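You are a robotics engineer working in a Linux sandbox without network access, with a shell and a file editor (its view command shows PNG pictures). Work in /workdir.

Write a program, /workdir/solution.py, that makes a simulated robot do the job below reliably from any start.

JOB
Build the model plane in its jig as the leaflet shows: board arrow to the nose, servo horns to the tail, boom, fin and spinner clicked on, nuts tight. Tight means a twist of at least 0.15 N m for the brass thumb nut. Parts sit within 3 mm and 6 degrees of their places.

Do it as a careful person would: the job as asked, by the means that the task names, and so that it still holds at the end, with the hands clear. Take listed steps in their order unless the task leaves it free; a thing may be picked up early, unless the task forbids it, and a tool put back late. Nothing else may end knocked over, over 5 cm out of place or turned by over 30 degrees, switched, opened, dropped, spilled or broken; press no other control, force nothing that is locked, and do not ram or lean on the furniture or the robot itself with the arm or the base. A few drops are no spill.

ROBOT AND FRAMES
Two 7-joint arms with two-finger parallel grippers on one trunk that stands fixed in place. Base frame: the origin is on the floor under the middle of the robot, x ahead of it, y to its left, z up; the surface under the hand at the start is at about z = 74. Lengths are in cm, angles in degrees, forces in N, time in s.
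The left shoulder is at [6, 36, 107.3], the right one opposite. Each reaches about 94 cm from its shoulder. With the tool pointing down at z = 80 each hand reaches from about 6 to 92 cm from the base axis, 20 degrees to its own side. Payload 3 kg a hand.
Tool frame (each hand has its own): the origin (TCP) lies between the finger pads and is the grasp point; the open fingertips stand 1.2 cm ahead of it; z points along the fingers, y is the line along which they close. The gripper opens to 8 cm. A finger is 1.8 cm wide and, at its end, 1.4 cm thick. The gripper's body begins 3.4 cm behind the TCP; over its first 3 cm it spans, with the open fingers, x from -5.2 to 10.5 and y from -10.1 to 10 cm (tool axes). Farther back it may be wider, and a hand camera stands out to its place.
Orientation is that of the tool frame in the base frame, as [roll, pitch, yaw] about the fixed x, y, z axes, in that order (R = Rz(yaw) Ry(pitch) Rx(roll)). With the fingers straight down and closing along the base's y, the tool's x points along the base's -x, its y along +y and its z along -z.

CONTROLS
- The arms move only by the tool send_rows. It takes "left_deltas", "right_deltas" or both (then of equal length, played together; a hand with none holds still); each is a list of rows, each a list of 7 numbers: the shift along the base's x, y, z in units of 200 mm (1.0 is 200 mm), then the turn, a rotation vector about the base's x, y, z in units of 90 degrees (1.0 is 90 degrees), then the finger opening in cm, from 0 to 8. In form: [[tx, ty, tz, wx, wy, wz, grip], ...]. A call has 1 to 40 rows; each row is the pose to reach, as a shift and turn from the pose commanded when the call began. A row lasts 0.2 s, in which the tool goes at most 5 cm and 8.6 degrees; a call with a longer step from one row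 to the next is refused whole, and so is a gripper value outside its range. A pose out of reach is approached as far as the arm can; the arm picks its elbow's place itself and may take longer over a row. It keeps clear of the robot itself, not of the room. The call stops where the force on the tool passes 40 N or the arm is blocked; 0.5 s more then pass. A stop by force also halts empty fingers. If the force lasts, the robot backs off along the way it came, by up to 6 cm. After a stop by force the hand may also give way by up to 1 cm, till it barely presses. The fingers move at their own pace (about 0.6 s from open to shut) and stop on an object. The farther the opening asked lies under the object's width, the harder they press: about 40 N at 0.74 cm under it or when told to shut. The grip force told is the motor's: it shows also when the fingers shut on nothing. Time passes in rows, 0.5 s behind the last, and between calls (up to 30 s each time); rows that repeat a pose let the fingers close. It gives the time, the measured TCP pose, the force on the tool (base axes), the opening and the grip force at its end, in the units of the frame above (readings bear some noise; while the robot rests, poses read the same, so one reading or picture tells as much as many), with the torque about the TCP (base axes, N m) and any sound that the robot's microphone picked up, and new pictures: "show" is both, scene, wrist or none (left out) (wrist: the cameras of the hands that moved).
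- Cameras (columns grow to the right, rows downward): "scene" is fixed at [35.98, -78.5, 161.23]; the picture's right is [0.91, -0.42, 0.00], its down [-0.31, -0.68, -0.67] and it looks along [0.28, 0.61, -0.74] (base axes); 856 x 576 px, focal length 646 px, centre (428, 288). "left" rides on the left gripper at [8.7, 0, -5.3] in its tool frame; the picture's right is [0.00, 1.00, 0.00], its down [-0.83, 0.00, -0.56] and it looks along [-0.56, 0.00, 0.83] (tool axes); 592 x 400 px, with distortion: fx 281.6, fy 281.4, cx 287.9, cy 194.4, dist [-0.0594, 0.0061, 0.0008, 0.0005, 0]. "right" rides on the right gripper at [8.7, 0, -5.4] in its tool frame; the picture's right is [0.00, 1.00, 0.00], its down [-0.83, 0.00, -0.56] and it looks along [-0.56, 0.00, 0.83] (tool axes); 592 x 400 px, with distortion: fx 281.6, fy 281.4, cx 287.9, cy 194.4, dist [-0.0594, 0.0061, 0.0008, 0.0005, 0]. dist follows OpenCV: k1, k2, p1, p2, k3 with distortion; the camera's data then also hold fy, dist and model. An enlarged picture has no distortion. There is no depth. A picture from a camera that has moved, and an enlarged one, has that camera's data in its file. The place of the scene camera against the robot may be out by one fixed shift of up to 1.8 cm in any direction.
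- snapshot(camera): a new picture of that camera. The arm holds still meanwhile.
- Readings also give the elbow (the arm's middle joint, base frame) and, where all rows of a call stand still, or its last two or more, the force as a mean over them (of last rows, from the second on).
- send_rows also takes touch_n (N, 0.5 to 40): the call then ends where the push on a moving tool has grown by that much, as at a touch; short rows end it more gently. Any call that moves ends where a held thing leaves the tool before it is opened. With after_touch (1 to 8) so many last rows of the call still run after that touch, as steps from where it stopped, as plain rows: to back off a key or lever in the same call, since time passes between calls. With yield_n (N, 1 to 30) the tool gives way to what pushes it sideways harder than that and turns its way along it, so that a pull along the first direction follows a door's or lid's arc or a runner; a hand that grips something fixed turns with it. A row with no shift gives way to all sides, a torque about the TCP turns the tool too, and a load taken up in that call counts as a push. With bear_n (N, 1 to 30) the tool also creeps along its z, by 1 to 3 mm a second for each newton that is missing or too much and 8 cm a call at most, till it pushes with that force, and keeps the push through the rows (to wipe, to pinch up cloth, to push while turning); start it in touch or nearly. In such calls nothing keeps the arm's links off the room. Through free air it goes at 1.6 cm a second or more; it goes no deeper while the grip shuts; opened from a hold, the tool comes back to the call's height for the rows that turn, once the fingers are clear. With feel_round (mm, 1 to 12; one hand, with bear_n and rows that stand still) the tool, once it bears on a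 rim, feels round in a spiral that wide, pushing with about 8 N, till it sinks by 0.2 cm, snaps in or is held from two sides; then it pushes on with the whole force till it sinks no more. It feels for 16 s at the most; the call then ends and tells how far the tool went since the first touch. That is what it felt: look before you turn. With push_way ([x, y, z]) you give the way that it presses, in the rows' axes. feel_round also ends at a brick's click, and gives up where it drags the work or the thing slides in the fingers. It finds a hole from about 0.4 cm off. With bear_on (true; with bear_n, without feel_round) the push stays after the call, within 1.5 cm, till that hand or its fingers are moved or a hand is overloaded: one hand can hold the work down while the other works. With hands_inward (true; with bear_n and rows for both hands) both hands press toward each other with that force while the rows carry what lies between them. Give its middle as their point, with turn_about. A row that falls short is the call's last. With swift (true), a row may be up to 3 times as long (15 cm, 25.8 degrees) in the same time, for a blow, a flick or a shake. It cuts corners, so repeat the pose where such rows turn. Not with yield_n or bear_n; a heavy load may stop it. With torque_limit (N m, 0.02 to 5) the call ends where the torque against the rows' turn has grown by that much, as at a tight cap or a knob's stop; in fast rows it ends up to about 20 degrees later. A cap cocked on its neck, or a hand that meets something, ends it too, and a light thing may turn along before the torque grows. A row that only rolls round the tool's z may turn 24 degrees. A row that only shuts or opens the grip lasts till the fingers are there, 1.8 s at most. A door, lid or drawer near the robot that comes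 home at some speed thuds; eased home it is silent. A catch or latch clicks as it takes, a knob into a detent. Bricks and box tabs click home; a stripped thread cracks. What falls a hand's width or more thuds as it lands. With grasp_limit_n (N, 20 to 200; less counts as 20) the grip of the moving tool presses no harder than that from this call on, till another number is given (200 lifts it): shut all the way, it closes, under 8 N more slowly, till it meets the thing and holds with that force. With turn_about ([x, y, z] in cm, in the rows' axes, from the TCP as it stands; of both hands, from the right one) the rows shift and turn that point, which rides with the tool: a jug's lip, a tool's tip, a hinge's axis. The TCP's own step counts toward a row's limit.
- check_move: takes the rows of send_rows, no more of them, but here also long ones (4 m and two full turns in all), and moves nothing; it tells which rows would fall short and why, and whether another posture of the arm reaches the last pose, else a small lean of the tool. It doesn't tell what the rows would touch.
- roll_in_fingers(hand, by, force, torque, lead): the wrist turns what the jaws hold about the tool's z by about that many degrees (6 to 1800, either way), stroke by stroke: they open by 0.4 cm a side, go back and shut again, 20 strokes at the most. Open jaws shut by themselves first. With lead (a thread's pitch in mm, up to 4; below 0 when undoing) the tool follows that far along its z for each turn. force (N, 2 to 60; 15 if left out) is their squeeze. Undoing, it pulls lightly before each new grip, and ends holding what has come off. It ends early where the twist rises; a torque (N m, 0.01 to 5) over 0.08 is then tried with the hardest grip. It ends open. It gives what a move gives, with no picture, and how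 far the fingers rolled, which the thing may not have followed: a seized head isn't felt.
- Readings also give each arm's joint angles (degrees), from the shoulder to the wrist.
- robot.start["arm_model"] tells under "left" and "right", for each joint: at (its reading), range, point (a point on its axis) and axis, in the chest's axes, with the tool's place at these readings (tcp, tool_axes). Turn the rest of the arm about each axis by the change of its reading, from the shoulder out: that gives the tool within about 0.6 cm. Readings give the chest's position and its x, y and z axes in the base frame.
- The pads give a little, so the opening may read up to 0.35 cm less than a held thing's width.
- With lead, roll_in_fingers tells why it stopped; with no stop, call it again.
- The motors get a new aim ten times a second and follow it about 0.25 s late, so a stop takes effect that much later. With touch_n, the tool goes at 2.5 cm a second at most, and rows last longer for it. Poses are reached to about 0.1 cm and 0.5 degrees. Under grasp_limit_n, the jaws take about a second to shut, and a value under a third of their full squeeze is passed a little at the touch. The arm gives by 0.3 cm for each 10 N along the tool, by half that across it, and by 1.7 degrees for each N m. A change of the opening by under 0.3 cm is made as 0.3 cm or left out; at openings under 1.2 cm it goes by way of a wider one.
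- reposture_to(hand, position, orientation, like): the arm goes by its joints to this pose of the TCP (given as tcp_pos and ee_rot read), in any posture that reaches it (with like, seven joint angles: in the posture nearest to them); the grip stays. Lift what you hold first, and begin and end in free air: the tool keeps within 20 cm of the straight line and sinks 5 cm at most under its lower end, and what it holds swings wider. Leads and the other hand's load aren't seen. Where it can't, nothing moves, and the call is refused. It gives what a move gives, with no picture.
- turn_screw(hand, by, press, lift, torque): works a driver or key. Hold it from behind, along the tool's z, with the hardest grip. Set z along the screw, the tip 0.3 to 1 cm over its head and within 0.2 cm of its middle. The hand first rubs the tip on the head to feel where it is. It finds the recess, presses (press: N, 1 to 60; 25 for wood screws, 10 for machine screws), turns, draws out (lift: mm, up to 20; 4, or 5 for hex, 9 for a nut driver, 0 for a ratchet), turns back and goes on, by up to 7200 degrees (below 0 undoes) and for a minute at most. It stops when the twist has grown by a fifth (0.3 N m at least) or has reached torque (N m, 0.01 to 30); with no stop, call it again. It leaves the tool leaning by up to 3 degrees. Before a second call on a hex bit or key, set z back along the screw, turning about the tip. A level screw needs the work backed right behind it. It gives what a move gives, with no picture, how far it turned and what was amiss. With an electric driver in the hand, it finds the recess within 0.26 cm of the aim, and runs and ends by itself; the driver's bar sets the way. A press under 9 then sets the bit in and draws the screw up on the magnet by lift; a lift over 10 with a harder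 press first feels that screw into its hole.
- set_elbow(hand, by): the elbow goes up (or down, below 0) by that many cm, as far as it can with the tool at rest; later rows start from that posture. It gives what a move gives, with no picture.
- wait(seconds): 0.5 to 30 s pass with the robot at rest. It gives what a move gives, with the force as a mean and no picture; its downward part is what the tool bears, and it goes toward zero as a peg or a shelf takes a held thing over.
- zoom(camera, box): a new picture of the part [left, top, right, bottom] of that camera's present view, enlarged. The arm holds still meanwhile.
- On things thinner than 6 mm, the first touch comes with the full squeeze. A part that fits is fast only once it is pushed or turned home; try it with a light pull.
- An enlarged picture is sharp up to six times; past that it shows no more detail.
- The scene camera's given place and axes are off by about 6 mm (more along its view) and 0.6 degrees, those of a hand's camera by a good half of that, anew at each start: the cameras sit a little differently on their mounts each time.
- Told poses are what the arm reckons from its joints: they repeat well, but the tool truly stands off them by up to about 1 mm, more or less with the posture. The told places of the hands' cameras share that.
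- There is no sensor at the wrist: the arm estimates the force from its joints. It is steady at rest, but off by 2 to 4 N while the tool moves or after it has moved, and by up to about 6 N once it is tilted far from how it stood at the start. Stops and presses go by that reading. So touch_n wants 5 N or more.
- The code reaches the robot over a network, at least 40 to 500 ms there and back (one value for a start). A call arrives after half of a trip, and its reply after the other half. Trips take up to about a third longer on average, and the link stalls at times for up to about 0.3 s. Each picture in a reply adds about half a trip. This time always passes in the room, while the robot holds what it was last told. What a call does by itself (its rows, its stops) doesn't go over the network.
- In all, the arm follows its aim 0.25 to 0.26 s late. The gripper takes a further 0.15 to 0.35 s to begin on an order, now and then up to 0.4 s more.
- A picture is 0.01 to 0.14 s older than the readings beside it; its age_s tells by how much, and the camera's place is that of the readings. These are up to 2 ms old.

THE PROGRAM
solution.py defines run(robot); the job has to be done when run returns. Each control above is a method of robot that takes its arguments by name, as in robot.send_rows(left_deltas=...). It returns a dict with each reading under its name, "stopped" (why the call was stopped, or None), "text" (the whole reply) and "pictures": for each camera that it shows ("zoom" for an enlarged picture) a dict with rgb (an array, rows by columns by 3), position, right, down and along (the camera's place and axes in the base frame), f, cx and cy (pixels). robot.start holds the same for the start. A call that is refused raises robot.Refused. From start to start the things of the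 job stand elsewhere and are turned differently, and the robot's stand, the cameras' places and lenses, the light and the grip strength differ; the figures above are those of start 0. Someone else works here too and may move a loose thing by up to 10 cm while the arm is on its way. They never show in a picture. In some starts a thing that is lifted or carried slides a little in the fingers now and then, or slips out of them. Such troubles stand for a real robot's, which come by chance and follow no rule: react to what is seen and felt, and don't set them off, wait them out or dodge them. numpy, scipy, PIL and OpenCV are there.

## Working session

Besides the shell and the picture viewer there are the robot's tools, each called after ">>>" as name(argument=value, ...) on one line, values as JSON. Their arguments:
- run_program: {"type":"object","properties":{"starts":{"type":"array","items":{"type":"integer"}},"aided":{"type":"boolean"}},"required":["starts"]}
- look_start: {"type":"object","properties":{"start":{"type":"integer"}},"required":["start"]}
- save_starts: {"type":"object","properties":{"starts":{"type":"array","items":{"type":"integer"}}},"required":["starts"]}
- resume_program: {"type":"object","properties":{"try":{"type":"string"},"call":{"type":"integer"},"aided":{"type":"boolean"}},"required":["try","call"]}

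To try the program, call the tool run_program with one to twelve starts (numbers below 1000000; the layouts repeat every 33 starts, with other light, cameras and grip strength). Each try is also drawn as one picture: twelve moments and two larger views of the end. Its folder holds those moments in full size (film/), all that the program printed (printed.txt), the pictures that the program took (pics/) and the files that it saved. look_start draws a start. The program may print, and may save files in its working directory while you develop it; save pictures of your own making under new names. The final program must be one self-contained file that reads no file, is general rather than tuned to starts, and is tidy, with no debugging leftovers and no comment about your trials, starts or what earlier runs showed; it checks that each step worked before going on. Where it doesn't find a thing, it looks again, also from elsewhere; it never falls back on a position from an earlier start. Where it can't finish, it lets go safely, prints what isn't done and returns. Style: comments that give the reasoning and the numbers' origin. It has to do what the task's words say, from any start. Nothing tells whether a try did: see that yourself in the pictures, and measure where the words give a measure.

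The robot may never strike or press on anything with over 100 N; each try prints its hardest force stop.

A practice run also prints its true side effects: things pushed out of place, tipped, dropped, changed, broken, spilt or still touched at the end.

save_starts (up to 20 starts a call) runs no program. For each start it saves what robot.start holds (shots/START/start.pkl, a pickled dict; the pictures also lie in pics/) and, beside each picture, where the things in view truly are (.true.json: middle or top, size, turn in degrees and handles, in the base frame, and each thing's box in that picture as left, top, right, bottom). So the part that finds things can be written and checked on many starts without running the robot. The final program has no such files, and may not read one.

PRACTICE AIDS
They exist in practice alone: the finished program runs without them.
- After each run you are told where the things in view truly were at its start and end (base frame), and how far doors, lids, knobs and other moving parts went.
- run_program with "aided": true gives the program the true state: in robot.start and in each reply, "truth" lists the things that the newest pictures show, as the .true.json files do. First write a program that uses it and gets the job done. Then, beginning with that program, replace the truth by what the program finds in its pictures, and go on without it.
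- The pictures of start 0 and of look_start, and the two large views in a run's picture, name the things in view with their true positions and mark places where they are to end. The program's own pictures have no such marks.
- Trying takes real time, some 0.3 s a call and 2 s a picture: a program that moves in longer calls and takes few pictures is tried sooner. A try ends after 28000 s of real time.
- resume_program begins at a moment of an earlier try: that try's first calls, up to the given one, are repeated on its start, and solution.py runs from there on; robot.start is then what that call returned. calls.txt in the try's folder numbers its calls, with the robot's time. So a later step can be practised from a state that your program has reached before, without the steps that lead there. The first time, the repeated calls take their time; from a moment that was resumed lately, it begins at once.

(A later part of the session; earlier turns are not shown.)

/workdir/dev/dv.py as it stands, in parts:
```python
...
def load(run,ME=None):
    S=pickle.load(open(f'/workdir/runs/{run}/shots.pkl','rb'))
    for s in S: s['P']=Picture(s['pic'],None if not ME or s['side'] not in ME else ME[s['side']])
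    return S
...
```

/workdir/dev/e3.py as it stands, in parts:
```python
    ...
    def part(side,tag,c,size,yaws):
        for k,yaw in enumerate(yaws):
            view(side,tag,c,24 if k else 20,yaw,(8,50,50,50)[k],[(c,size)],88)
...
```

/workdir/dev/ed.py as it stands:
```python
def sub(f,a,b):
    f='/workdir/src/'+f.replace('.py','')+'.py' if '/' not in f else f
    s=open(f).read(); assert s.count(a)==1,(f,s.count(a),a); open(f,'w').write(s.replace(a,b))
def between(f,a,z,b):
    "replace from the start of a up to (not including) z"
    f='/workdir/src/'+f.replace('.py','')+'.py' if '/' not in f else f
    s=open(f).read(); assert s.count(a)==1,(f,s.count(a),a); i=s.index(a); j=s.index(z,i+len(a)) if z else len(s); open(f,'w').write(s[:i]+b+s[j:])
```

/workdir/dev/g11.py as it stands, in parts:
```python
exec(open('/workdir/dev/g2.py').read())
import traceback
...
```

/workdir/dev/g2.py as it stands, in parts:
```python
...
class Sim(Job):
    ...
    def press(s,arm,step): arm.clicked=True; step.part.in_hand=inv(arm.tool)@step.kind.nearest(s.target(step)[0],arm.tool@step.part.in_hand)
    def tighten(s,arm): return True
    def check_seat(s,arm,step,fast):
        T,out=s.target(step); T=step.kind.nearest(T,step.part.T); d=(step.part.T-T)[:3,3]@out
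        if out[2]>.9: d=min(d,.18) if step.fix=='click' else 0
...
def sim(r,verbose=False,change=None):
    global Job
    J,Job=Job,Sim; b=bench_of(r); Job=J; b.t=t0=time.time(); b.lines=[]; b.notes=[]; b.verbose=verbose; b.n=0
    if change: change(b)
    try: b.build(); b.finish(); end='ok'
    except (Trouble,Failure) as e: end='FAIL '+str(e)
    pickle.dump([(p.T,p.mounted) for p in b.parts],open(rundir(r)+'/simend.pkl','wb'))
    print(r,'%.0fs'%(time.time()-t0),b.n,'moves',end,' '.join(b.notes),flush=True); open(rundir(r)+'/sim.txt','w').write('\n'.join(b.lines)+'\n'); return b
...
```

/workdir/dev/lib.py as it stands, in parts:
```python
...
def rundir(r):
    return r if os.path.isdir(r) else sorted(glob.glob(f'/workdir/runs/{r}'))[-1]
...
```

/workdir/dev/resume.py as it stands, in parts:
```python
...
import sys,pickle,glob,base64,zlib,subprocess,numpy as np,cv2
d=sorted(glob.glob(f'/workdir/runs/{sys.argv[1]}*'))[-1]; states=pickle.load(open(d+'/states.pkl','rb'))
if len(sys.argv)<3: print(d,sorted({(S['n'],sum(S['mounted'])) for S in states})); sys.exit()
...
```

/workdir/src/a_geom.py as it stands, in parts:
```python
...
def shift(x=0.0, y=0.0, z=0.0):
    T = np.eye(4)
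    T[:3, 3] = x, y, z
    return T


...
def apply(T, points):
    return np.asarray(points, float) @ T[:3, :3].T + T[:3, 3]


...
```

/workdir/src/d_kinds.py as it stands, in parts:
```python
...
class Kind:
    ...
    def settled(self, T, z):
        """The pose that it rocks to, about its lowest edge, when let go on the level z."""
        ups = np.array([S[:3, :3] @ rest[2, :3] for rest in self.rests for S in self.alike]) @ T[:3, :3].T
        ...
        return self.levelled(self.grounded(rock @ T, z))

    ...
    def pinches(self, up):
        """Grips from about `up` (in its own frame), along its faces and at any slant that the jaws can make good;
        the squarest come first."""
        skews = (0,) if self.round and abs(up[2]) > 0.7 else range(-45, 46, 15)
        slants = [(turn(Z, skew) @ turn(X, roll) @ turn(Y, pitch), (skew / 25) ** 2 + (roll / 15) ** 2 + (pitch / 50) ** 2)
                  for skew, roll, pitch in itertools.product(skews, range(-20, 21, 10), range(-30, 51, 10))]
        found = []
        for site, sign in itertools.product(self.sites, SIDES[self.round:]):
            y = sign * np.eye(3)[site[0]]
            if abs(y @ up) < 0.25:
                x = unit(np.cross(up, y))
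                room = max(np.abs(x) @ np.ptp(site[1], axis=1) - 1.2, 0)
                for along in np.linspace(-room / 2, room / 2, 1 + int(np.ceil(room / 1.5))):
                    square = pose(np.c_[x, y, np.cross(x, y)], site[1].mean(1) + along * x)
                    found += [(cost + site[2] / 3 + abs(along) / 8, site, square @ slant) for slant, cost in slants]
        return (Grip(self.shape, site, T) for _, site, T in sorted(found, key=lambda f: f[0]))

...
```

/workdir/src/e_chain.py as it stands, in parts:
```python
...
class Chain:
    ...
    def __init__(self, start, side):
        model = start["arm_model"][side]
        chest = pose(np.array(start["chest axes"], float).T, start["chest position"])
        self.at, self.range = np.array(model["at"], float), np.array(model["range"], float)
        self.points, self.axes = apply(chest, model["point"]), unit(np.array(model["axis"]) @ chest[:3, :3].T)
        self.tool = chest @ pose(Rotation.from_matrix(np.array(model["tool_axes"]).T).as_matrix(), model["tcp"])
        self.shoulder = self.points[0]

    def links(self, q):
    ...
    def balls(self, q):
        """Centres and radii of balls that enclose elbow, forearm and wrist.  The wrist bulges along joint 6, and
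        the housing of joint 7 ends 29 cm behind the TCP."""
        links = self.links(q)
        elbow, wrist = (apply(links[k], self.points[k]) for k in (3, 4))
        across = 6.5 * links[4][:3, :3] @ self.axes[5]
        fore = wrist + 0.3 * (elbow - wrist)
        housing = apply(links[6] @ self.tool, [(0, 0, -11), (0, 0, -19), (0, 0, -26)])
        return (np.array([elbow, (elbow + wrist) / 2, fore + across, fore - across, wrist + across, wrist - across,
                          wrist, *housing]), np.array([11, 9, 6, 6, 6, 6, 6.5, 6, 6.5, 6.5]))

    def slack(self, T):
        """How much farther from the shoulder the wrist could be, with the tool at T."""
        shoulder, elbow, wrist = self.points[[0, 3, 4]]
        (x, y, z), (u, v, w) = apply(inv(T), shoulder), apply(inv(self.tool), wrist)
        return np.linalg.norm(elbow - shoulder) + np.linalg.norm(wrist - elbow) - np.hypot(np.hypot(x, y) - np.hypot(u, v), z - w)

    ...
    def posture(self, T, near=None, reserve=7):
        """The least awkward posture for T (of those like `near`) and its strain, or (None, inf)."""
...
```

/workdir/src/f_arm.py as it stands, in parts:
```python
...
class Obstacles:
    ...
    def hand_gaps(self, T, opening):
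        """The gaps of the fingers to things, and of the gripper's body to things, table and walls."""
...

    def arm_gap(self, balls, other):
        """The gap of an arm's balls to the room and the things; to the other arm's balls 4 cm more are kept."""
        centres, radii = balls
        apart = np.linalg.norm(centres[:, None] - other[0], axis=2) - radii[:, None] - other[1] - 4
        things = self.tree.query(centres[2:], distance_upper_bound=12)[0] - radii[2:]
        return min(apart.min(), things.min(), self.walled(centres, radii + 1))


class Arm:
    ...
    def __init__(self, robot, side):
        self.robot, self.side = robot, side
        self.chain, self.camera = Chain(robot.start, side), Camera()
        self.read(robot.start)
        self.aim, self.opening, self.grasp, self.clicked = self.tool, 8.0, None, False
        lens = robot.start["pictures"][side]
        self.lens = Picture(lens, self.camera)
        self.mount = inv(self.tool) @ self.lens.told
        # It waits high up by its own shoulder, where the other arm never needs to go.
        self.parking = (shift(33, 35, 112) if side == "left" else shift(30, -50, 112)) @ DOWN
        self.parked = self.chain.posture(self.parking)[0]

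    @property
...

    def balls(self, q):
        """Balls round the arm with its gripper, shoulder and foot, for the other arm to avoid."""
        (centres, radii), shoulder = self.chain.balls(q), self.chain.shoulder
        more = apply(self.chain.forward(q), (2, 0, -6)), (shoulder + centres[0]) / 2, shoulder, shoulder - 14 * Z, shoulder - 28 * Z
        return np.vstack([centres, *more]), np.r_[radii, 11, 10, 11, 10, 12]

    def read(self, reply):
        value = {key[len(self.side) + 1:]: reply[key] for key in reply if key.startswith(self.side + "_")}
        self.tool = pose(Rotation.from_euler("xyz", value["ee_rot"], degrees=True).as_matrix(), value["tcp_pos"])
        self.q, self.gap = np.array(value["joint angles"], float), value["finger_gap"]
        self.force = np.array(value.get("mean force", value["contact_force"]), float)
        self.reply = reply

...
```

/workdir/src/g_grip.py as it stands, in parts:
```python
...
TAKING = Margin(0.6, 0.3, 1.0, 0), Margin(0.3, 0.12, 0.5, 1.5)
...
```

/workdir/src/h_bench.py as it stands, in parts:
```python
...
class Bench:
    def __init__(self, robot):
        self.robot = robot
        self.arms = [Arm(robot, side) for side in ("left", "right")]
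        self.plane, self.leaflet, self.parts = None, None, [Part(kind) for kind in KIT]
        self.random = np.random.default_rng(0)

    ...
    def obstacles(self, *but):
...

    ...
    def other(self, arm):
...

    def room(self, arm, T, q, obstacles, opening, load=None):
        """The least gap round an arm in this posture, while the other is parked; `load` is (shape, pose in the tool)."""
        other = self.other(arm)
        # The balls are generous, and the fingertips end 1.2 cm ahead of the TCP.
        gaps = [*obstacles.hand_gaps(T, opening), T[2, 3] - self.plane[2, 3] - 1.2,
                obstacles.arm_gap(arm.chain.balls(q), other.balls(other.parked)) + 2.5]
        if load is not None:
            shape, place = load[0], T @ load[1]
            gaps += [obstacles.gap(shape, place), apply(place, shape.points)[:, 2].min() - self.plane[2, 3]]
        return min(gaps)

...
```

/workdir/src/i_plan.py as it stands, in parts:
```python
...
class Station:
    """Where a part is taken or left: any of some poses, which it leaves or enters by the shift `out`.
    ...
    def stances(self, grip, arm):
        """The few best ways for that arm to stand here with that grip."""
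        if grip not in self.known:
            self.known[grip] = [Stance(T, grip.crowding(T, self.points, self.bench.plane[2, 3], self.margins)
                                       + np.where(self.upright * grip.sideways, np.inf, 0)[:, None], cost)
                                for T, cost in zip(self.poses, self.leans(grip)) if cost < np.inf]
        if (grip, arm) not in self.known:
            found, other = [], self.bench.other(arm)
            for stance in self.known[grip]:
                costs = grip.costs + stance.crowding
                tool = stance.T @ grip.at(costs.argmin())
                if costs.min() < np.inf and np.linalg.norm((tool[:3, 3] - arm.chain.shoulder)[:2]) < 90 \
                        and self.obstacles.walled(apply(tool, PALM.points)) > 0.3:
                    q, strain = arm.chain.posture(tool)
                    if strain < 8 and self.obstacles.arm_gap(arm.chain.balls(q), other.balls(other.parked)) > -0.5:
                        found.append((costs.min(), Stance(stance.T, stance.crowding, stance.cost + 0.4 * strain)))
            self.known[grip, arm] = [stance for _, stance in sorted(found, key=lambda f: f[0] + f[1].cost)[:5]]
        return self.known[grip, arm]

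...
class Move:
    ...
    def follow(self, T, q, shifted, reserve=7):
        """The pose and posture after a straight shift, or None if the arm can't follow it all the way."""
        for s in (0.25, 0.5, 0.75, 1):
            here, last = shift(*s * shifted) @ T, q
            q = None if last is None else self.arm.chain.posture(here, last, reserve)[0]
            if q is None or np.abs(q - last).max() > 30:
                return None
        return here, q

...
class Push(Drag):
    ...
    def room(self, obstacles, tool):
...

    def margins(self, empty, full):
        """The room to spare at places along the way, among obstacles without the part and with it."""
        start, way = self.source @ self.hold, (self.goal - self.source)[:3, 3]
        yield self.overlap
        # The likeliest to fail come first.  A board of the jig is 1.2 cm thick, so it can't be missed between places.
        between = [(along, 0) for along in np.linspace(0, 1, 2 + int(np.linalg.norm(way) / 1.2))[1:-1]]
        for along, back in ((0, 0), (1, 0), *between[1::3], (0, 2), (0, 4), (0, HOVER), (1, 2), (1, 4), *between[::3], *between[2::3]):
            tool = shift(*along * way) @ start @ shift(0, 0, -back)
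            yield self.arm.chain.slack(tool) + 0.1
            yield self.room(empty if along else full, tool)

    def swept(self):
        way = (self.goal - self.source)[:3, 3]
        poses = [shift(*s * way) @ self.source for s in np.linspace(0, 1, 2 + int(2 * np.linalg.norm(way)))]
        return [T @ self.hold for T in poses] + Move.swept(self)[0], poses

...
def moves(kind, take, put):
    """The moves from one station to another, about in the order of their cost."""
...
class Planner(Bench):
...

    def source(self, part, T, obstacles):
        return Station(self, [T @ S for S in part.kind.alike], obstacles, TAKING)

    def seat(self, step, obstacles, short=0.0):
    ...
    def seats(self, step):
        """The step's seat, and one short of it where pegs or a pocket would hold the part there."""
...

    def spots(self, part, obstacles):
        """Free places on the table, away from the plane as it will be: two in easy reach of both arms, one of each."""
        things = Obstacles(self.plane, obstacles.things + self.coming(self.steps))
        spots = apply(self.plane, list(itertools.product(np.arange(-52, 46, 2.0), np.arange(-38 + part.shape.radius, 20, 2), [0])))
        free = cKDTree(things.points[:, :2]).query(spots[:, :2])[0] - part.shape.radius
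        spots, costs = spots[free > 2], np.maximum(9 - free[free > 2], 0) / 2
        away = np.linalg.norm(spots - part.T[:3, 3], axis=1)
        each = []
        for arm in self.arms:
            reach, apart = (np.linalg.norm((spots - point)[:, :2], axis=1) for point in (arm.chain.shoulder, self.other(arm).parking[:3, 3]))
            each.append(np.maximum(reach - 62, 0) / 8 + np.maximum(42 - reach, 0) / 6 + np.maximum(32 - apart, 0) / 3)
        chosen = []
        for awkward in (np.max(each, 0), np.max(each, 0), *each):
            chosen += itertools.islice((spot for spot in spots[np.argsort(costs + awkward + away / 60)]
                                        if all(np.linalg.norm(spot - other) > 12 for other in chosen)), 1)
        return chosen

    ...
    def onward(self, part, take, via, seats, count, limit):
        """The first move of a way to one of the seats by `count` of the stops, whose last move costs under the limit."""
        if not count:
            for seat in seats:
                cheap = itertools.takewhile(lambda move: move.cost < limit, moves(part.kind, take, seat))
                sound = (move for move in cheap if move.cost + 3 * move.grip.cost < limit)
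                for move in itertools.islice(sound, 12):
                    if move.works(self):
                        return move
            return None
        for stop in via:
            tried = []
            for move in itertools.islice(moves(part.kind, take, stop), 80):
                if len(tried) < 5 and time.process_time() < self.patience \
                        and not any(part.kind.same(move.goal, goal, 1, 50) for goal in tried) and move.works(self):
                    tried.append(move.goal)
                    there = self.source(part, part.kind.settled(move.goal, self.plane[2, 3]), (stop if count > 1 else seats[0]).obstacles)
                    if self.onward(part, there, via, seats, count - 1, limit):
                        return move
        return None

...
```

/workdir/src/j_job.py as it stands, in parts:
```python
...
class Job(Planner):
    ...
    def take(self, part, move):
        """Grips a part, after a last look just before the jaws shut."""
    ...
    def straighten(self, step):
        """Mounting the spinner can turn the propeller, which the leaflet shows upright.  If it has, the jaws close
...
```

```bash
cd /workdir && grep -n "arm_gap\|\.balls(" src/*.py | cut -c1-170 && python - <<'E'
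exec(open('/workdir/dev/ed.py').read())
sub('e_chain','''        self.shoulder = self.points[0]
''','''        self.shoulder, self.inward = self.points[0], -1 if side == "left" else 1
''')
between('e_chain','''        """Centres and radii of balls that enclose elbow''','''    def slack''','''        """Centres and radii of balls that enclose elbow, forearm and wrist.  The forearm meets joint 6 from the arm's
        inner side, where it stands out by 13 cm; the housing of joint 7 ends 29 cm behind the TCP."""
        links = self.links(q)
        elbow, wrist = (apply(links[k], self.points[k]) for k in (3, 4))
        aside = self.inward * links[4][:3, :3] @ self.axes[5]
        fore = wrist + 0.3 * (elbow - wrist)
        housing = apply(links[6] @ self.tool, [(0, 0, -11), (0, 0, -19), (0, 0, -26)])
        return (np.array([elbow, (elbow + wrist) / 2, fore, fore + 7 * aside, wrist, wrist + 9 * aside, *housing]),
                np.array([11, 9, 6, 6.5, 7, 6.5, 6, 6.5, 6.5]))

''')
between('f_arm','''    def arm_gap(self, balls, other):''','''        things = self.tree''','''    def arm_gap(self, arm, q):
        """The gap of an arm in this posture to the room and the things; to the other, parked arm 4 cm more are kept."""
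        (centres, radii), other = arm.chain.balls(q), arm.neighbour
        apart = np.linalg.norm(centres[:, None] - other[0], axis=2) - radii[:, None] - other[1] - 4
''')
sub('f_arm','''        self.parked = self.chain.posture(self.parking)[0]
''','''        self.parked, self.neighbour = self.chain.posture(self.parking)[0], None
''')
between('f_arm','''    def balls(self, q):''','''    def read(''','''    def parked_balls(self):
        """Balls round the parked arm with its gripper, shoulder and foot: the other arm's `neighbour`."""
        (centres, radii), shoulder = self.chain.balls(self.parked), self.chain.shoulder
        more = apply(self.parking, (2, 0, -6)), (shoulder + centres[0]) / 2, shoulder, shoulder - 14 * Z, shoulder - 28 * Z
        return np.vstack([centres, *more]), np.r_[radii, 11, 10, 11, 10, 12]

''')
sub('h_bench','''        self.plane, self.leaflet, self.parts = None''','''        for arm in self.arms:
            arm.neighbour = self.other(arm).parked_balls()
        self.plane, self.leaflet, self.parts = None''')
between('h_bench','''        other = self.other(arm)
        # The balls are generous''','''        if load is not None''','''        # The arm's balls are generous, and the fingertips end 1.2 cm ahead of the TCP.
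        gaps = [*obstacles.hand_gaps(T, opening), T[2, 3] - self.plane[2, 3] - 1.2, obstacles.arm_gap(arm, q) + 2.5]
''')
sub('i_plan','''            found, other = [], self.bench.other(arm)
''','''            found = []
''')
sub('i_plan','self.obstacles.arm_gap(arm.chain.balls(q), other.balls(other.parked)) > -0.5','self.obstacles.arm_gap(arm, q) > -0.5')
sub('i_plan','''        for s in (0.25, 0.5, 0.75, 1):
''','''        for s in np.linspace(0, 1, 5):
''')
sub('i_plan','''            if q is None or np.abs(q - last).max() > 30:
                return None
        return here, q''','''            if q is None or np.abs(q - last).max() > 30 or self.take.obstacles.arm_gap(self.arm, q) < -0.6:
                return None
        return here, q''')
sub('i_plan','''            yield self.room(empty if along else full, tool)
''','''            yield self.room(empty if along else full, tool)
        # Far out, the wrist comes down over the fuselage.
        for along in (0, 1):
            q = self.arm.chain.posture(shift(*along * way) @ start, reserve=2)[0]
            yield 0 if q is None else (empty.arm_gap(self.arm, q) + 1) / 4
''')
sub('i_plan','''    def source(self, part, T, obstacles):
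        return Station(self, [T @ S for S in part.kind.alike], obstacles, TAKING)
''','''    def source(self, part, T, obstacles, margins=TAKING):
        return Station(self, [T @ S for S in part.kind.alike], obstacles, margins)
''')
sub('i_plan','''            tried = []
            for move in itertools.islice(moves(part.kind, take, stop), 80):
                if len(tried) < 5 and''','''            tried = [take.poses[0]]
            for move in itertools.islice(moves(part.kind, take, stop), 80):
                if len(tried) < 6 and''')
sub('i_plan','''                    there = self.source(part, part.kind.settled(move.goal, self.plane[2, 3]), (stop if count > 1 else seats[0]).obstacles)
''','''                    # The part won't lie just as planned, so the hand must have the wider margin there.
                    there = self.source(part, part.kind.settled(move.goal, self.plane[2, 3]),
                                        (stop if count > 1 else seats[0]).obstacles, TAKING[:1])
''')
E
cat >> dev/g2.py <<'E'
Sim.straighten=lambda s,step:None
E
python - <<'E'
s=open('/workdir/dev/g2.py').read()
s=s.replace("Sim.straighten=lambda s,step:None\n","").replace("    def tighten(s,arm): return True\n","    def tighten(s,arm): return True\n    def straighten(s,step): pass\n")
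open('/workdir/dev/g2.py','w').write(s)
E
cat > /tmp/t.py <<'E'
exec(open('/workdir/dev/g2.py').read())
def from_state(r,n):
    def change(b):
        S=[S for S in pickle.load(open(rundir(r)+'/states.pkl','rb')) if S['n']<=n and all(T is not None for T in S['parts'])][-1]
        for p,T,m in zip(b.parts,S['parts'],S['mounted']): p.T,p.mounted=T,m
    return change
sim(sys.argv[1],False,from_state(sys.argv[1],int(sys.argv[2])))
E
(python /tmp/t.py 043_start141 140 & python /tmp/t.py 043_start150 161; wait) 2>&1 | cut -c1-600; grep -n "spacer" runs/043_start141/sim.txt | head
```

```text
src/f_arm.py:68:    def arm_gap(self, balls, other):
src/f_arm.py:102:        (centres, radii), shoulder = self.chain.balls(q), self.chain.shoulder
src/h_bench.py:42:                obstacles.arm_gap(arm.chain.balls(q), other.balls(other.parked)) + 2.5]
src/i_plan.py:55:                    if strain < 8 and self.obstacles.arm_gap(arm.chain.balls(q), other.balls(other.parked)) > -0.5:
The plane is built.
043_start141 239s 28 moves ok [47s spacer push l c1.6] [38s spacer push r c1.1] [32s spacer push l c1.6] [57s spacer move l c0.5] [8s motor drag l c5.3]
The plane is built.
043_start150 291s 27 moves ok [192s battery move l c5.5] [3s battery move l c6.5] [52s spinner push r c2.2]
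1:46.9s spacer push l c1.6 [0 1 0] [143.   30.6  12.7  -3.9   0.2  -0.2   3.9]
2:37.7s spacer push r c1.1 [ 0 -1  0] [-145.9   22.8   -7.9    3.8    0.2   -0.2    4. ]
3:31.9s spacer push l c1.6 [ 0 -1  0] [-171.7    8.9   -3.1    3.8    0.2   -0.    16.5]
4:57.0s spacer move l c0.5 w1.2+1.2/0.7 -0>-0 h[-0.8   0.    1.16]
5: 4.4s spacer move l c3.9 w1.2+0.6/0.7 +50>-26 h[-1.    0.    1.39]
6: 2.7s spacer mount l c1.4 w1.2+1.2/0.2 -0>-0 h[0.3  0.   1.55]
7: 2.1s spacer mount l c2.0 w1.2+1.2/0.2 -20>-20 h[-0.43  0.    1.62]
8: 1.2s spacer mount r c0.2 w1.2+1.2/0.7 -0>+0 h[-0.   0.   1.4]
9: 1.3s spacer mount l c0.3 w1.2+1.2/0.7 -0>-0 h[-0.   0.   1.4]
```

```bash
cd /workdir; ls; ls src dev; wc -l src/*.py; ls runs | tail -30; cat dev/sims.sh; cat dev/g2.py
```

```text
bak
dev
pics
runs
shots
sims.out
solution.py
src
start0
view
dev:
F23.pkl
base0.py
build.py
c1.py
cal1011.pkl
cal3.pkl
cal3b.pkl
cards.pkl
dv.py
e1.py
e2.py
e3.py
e4.py
e5.py
e6.py
e7.py
ed.py
f1.py
f2.py
f3.py
fus.pkl
g1.py
g10.py
g11.py
g2.py
g3.py
g4.py
g5.py
g6.py
g7.py
g8.py
g9.py
h1.py
h2.py
h3.py
h4.py
h5.py
h6.py
h7.py
jig.pkl
k1.py
k10.py
k11.py
k12.py
k13.py
k14.py
k15.py
k16.py
k17.py
k18.py
k19.py
k2.py
k20.py
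k3.py
k4.py
k5.py
k6.py
k7.py
k8.py
k9.py
kin0.py
l11.pkl
lg.py
lg2.sh
lib.py
m1.py
m2.py
m3.py
m4.py
m5.py
m6.py
m7.py
m8.py
m9.py
mont.py
ms.py
n1.py
n2.py
n3.py
p1.py
p2.py
p3.py
p4.py
parts.pkl
pv.py
q1.py
r1.py
r2.py
r3.py
rec.py
resume.py
s1.py
s2.py
s3.py
s4.py
s5.py
s6.py
sf.py
sims.sh
st.py
surveys.txt
t1.py
tail.py
v1.py
v2.py
v3.py
v4.py
x1.py
x2.py

src:
a_geom.py
b_kit.py
c_vision.py
d_find.py
d_kinds.py
e_chain.py
f_arm.py
g_grip.py
h_bench.py
i_plan.py
j_job.py
   224 src/a_geom.py
   167 src/b_kit.py
   256 src/c_vision.py
   127 src/d_find.py
   167 src/d_kinds.py
   128 src/e_chain.py
   209 src/f_arm.py
   108 src/g_grip.py
   291 src/h_bench.py
   463 src/i_plan.py
   520 src/j_job.py
  2660 total
036_start99
037_start85
038_start85
039_start132
039_start133
039_start134
039_start135
039_start136
039_start137
039_start139
039_start140
039_start148
039_start151
039_start153
039_start154
040_start140
041_start140
042_start135
043_start138
043_start141
043_start142
043_start143
043_start144
043_start145
043_start146
043_start147
043_start149
043_start150
043_start152
043_start165
#!/bin/bash
cd /workdir; printf "%s\n" "$@" | xargs -P2 -I{} python -c "
import sys; sys.argv=['x']; exec(open('/workdir/dev/g2.py').read()); sim('{}')" 2>&1 | cut -c1-400
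"plays the job through without a robot, from a survey's state"
exec(open('/workdir/dev/lib.py').read())
def describe(m):
    t=lambda T:'%+.0f'%(np.degrees(np.arccos(np.clip(-T[2,2],-1,1)))*(1 if T[2,0]>=0 else -1))
    if isinstance(m,Push): return f"{m.arm.side[0]} c{m.cost:.1f} {m.side.astype(int)} {m.numbers.round(1)}"
    return f"{m.arm.side[0]} c{m.cost:.1f} w{m.grip.width:.1f}+{m.opening-m.grip.width:.1f}/{m.release-m.grip.width:.1f} {t(m.source@m.hold)}>{t(m.goal@m.hold)} h{m.hold[:3,3]}"+(' short' if m.put.short else '')+(f" by {(m.goal-m.source)[:2,3]}" if isinstance(m,Drag) else '')
def _go(s,T,*a,**k):
    q=s.chain.posture(T,s.q,1)[0]
    if q is None: raise Trouble('out of reach')
    s.aim=s.tool=T; s.q=q
def _sw(s,q,T): s.aim=s.tool=T; s.q=q
def _jaws(s,o):
    if abs(o-s.opening)>.01: s.gap=s.opening=o; s.grasp=None
def _feel(s,T,*a): _go(s,T); return np.zeros(3)
def _shut(s,n,o=0): s.gap=s.grasp=s.expect; s.opening=o; s.reply={s.side+'_grasp_force':0}
Arm.go,Arm.swing_to,Arm.jaws,Arm.feel,Arm.shut=_go,_sw,_jaws,_feel,_shut
Arm.back_off=lambda s,cm:_go(s,s.tool@shift(0,0,-cm))
_lose=Part.lose
def lose(s,near): s.true=s.T; _lose(s,near)
Part.lose=lose
class Sim(Job):
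    def views(s,*a): return []
    def check_hold(s,*a): return True
    def sight(s,arm,part,move,T,slack):
        if not isinstance(move,Push): arm.expect=move.grip.thickness-.05
        s.n+=slack==.5; part.T=T; return T
    def draw_out(s,part,move):
        Job.draw_out(s,part,move); part.true=move.goal@inv(move.source)@(move.turned if s.n%2 else move.source)
    def insert(s,step,move): s.travel(move.arm,*move.above,part=step.part); move.arm.go(move.goal@move.hold)
    def press(s,arm,step): arm.clicked=True; step.part.in_hand=inv(arm.tool)@step.kind.nearest(s.target(step)[0],arm.tool@step.part.in_hand)
    def tighten(s,arm): return True
    def straighten(s,step): pass
    def check_seat(s,arm,step,fast):
        T,out=s.target(step); T=step.kind.nearest(T,step.part.T); d=(step.part.T-T)[:3,3]@out
        if out[2]>.9: d=min(d,.18) if step.fix=='click' else 0
        step.part.T=shift(*d*out)@T; return d
    def search(s,step):
        part=step.part
        if getattr(part,'true',None) is None: raise Failure('missing '+part.kind.name)
        part.T=part.true
    def log(s,*w):
        if w[0].startswith('  ') and 'TROUBLE' not in w[0] and not (s.verbose and 'pushes' in w[0]): return
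        t=time.time()-s.t; s.t=time.time(); line=' '.join(map(str,w)); s.lines.append('%4.1fs '%t+line)
        if s.verbose: print(s.lines[-1],flush=True)
        if 'TROUBLE' in line or 'blocked' in line or any(k in line for k in ('drag','push','stick','rake')) or t>25 or ' c' in line and float(line.split(' c')[1].split()[0])>5: s.notes.append('[%.0fs %s]'%(t,' '.join(line.split(' w')[0].split(' [')[0].split()[:6])))
        if sum('TROUBLE' in n for n in s.notes)>1: raise Failure('troubles')
def sim(r,verbose=False,change=None):
    global Job
    J,Job=Job,Sim; b=bench_of(r); Job=J; b.t=t0=time.time(); b.lines=[]; b.notes=[]; b.verbose=verbose; b.n=0
    if change: change(b)
    try: b.build(); b.finish(); end='ok'
    except (Trouble,Failure) as e: end='FAIL '+str(e)
    pickle.dump([(p.T,p.mounted) for p in b.parts],open(rundir(r)+'/simend.pkl','wb'))
    print(r,'%.0fs'%(time.time()-t0),b.n,'moves',end,' '.join(b.notes),flush=True); open(rundir(r)+'/sim.txt','w').write('\n'.join(b.lines)+'\n'); return b
def sim_end(r):
    global Job
    J,Job=Job,Sim; b=bench_of(r); Job=J; b.t=time.time(); b.lines=[]; b.notes=[]; b.verbose=True; b.n=0
    for p,(T,m) in zip(b.parts,pickle.load(open(rundir(r)+'/simend.pkl','rb'))): p.T,p.mounted=T,m
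    return b
if sys.argv[0].endswith('g2.py'):
    for r in sys.argv[1:]: sim(r,len(sys.argv)==2)
```

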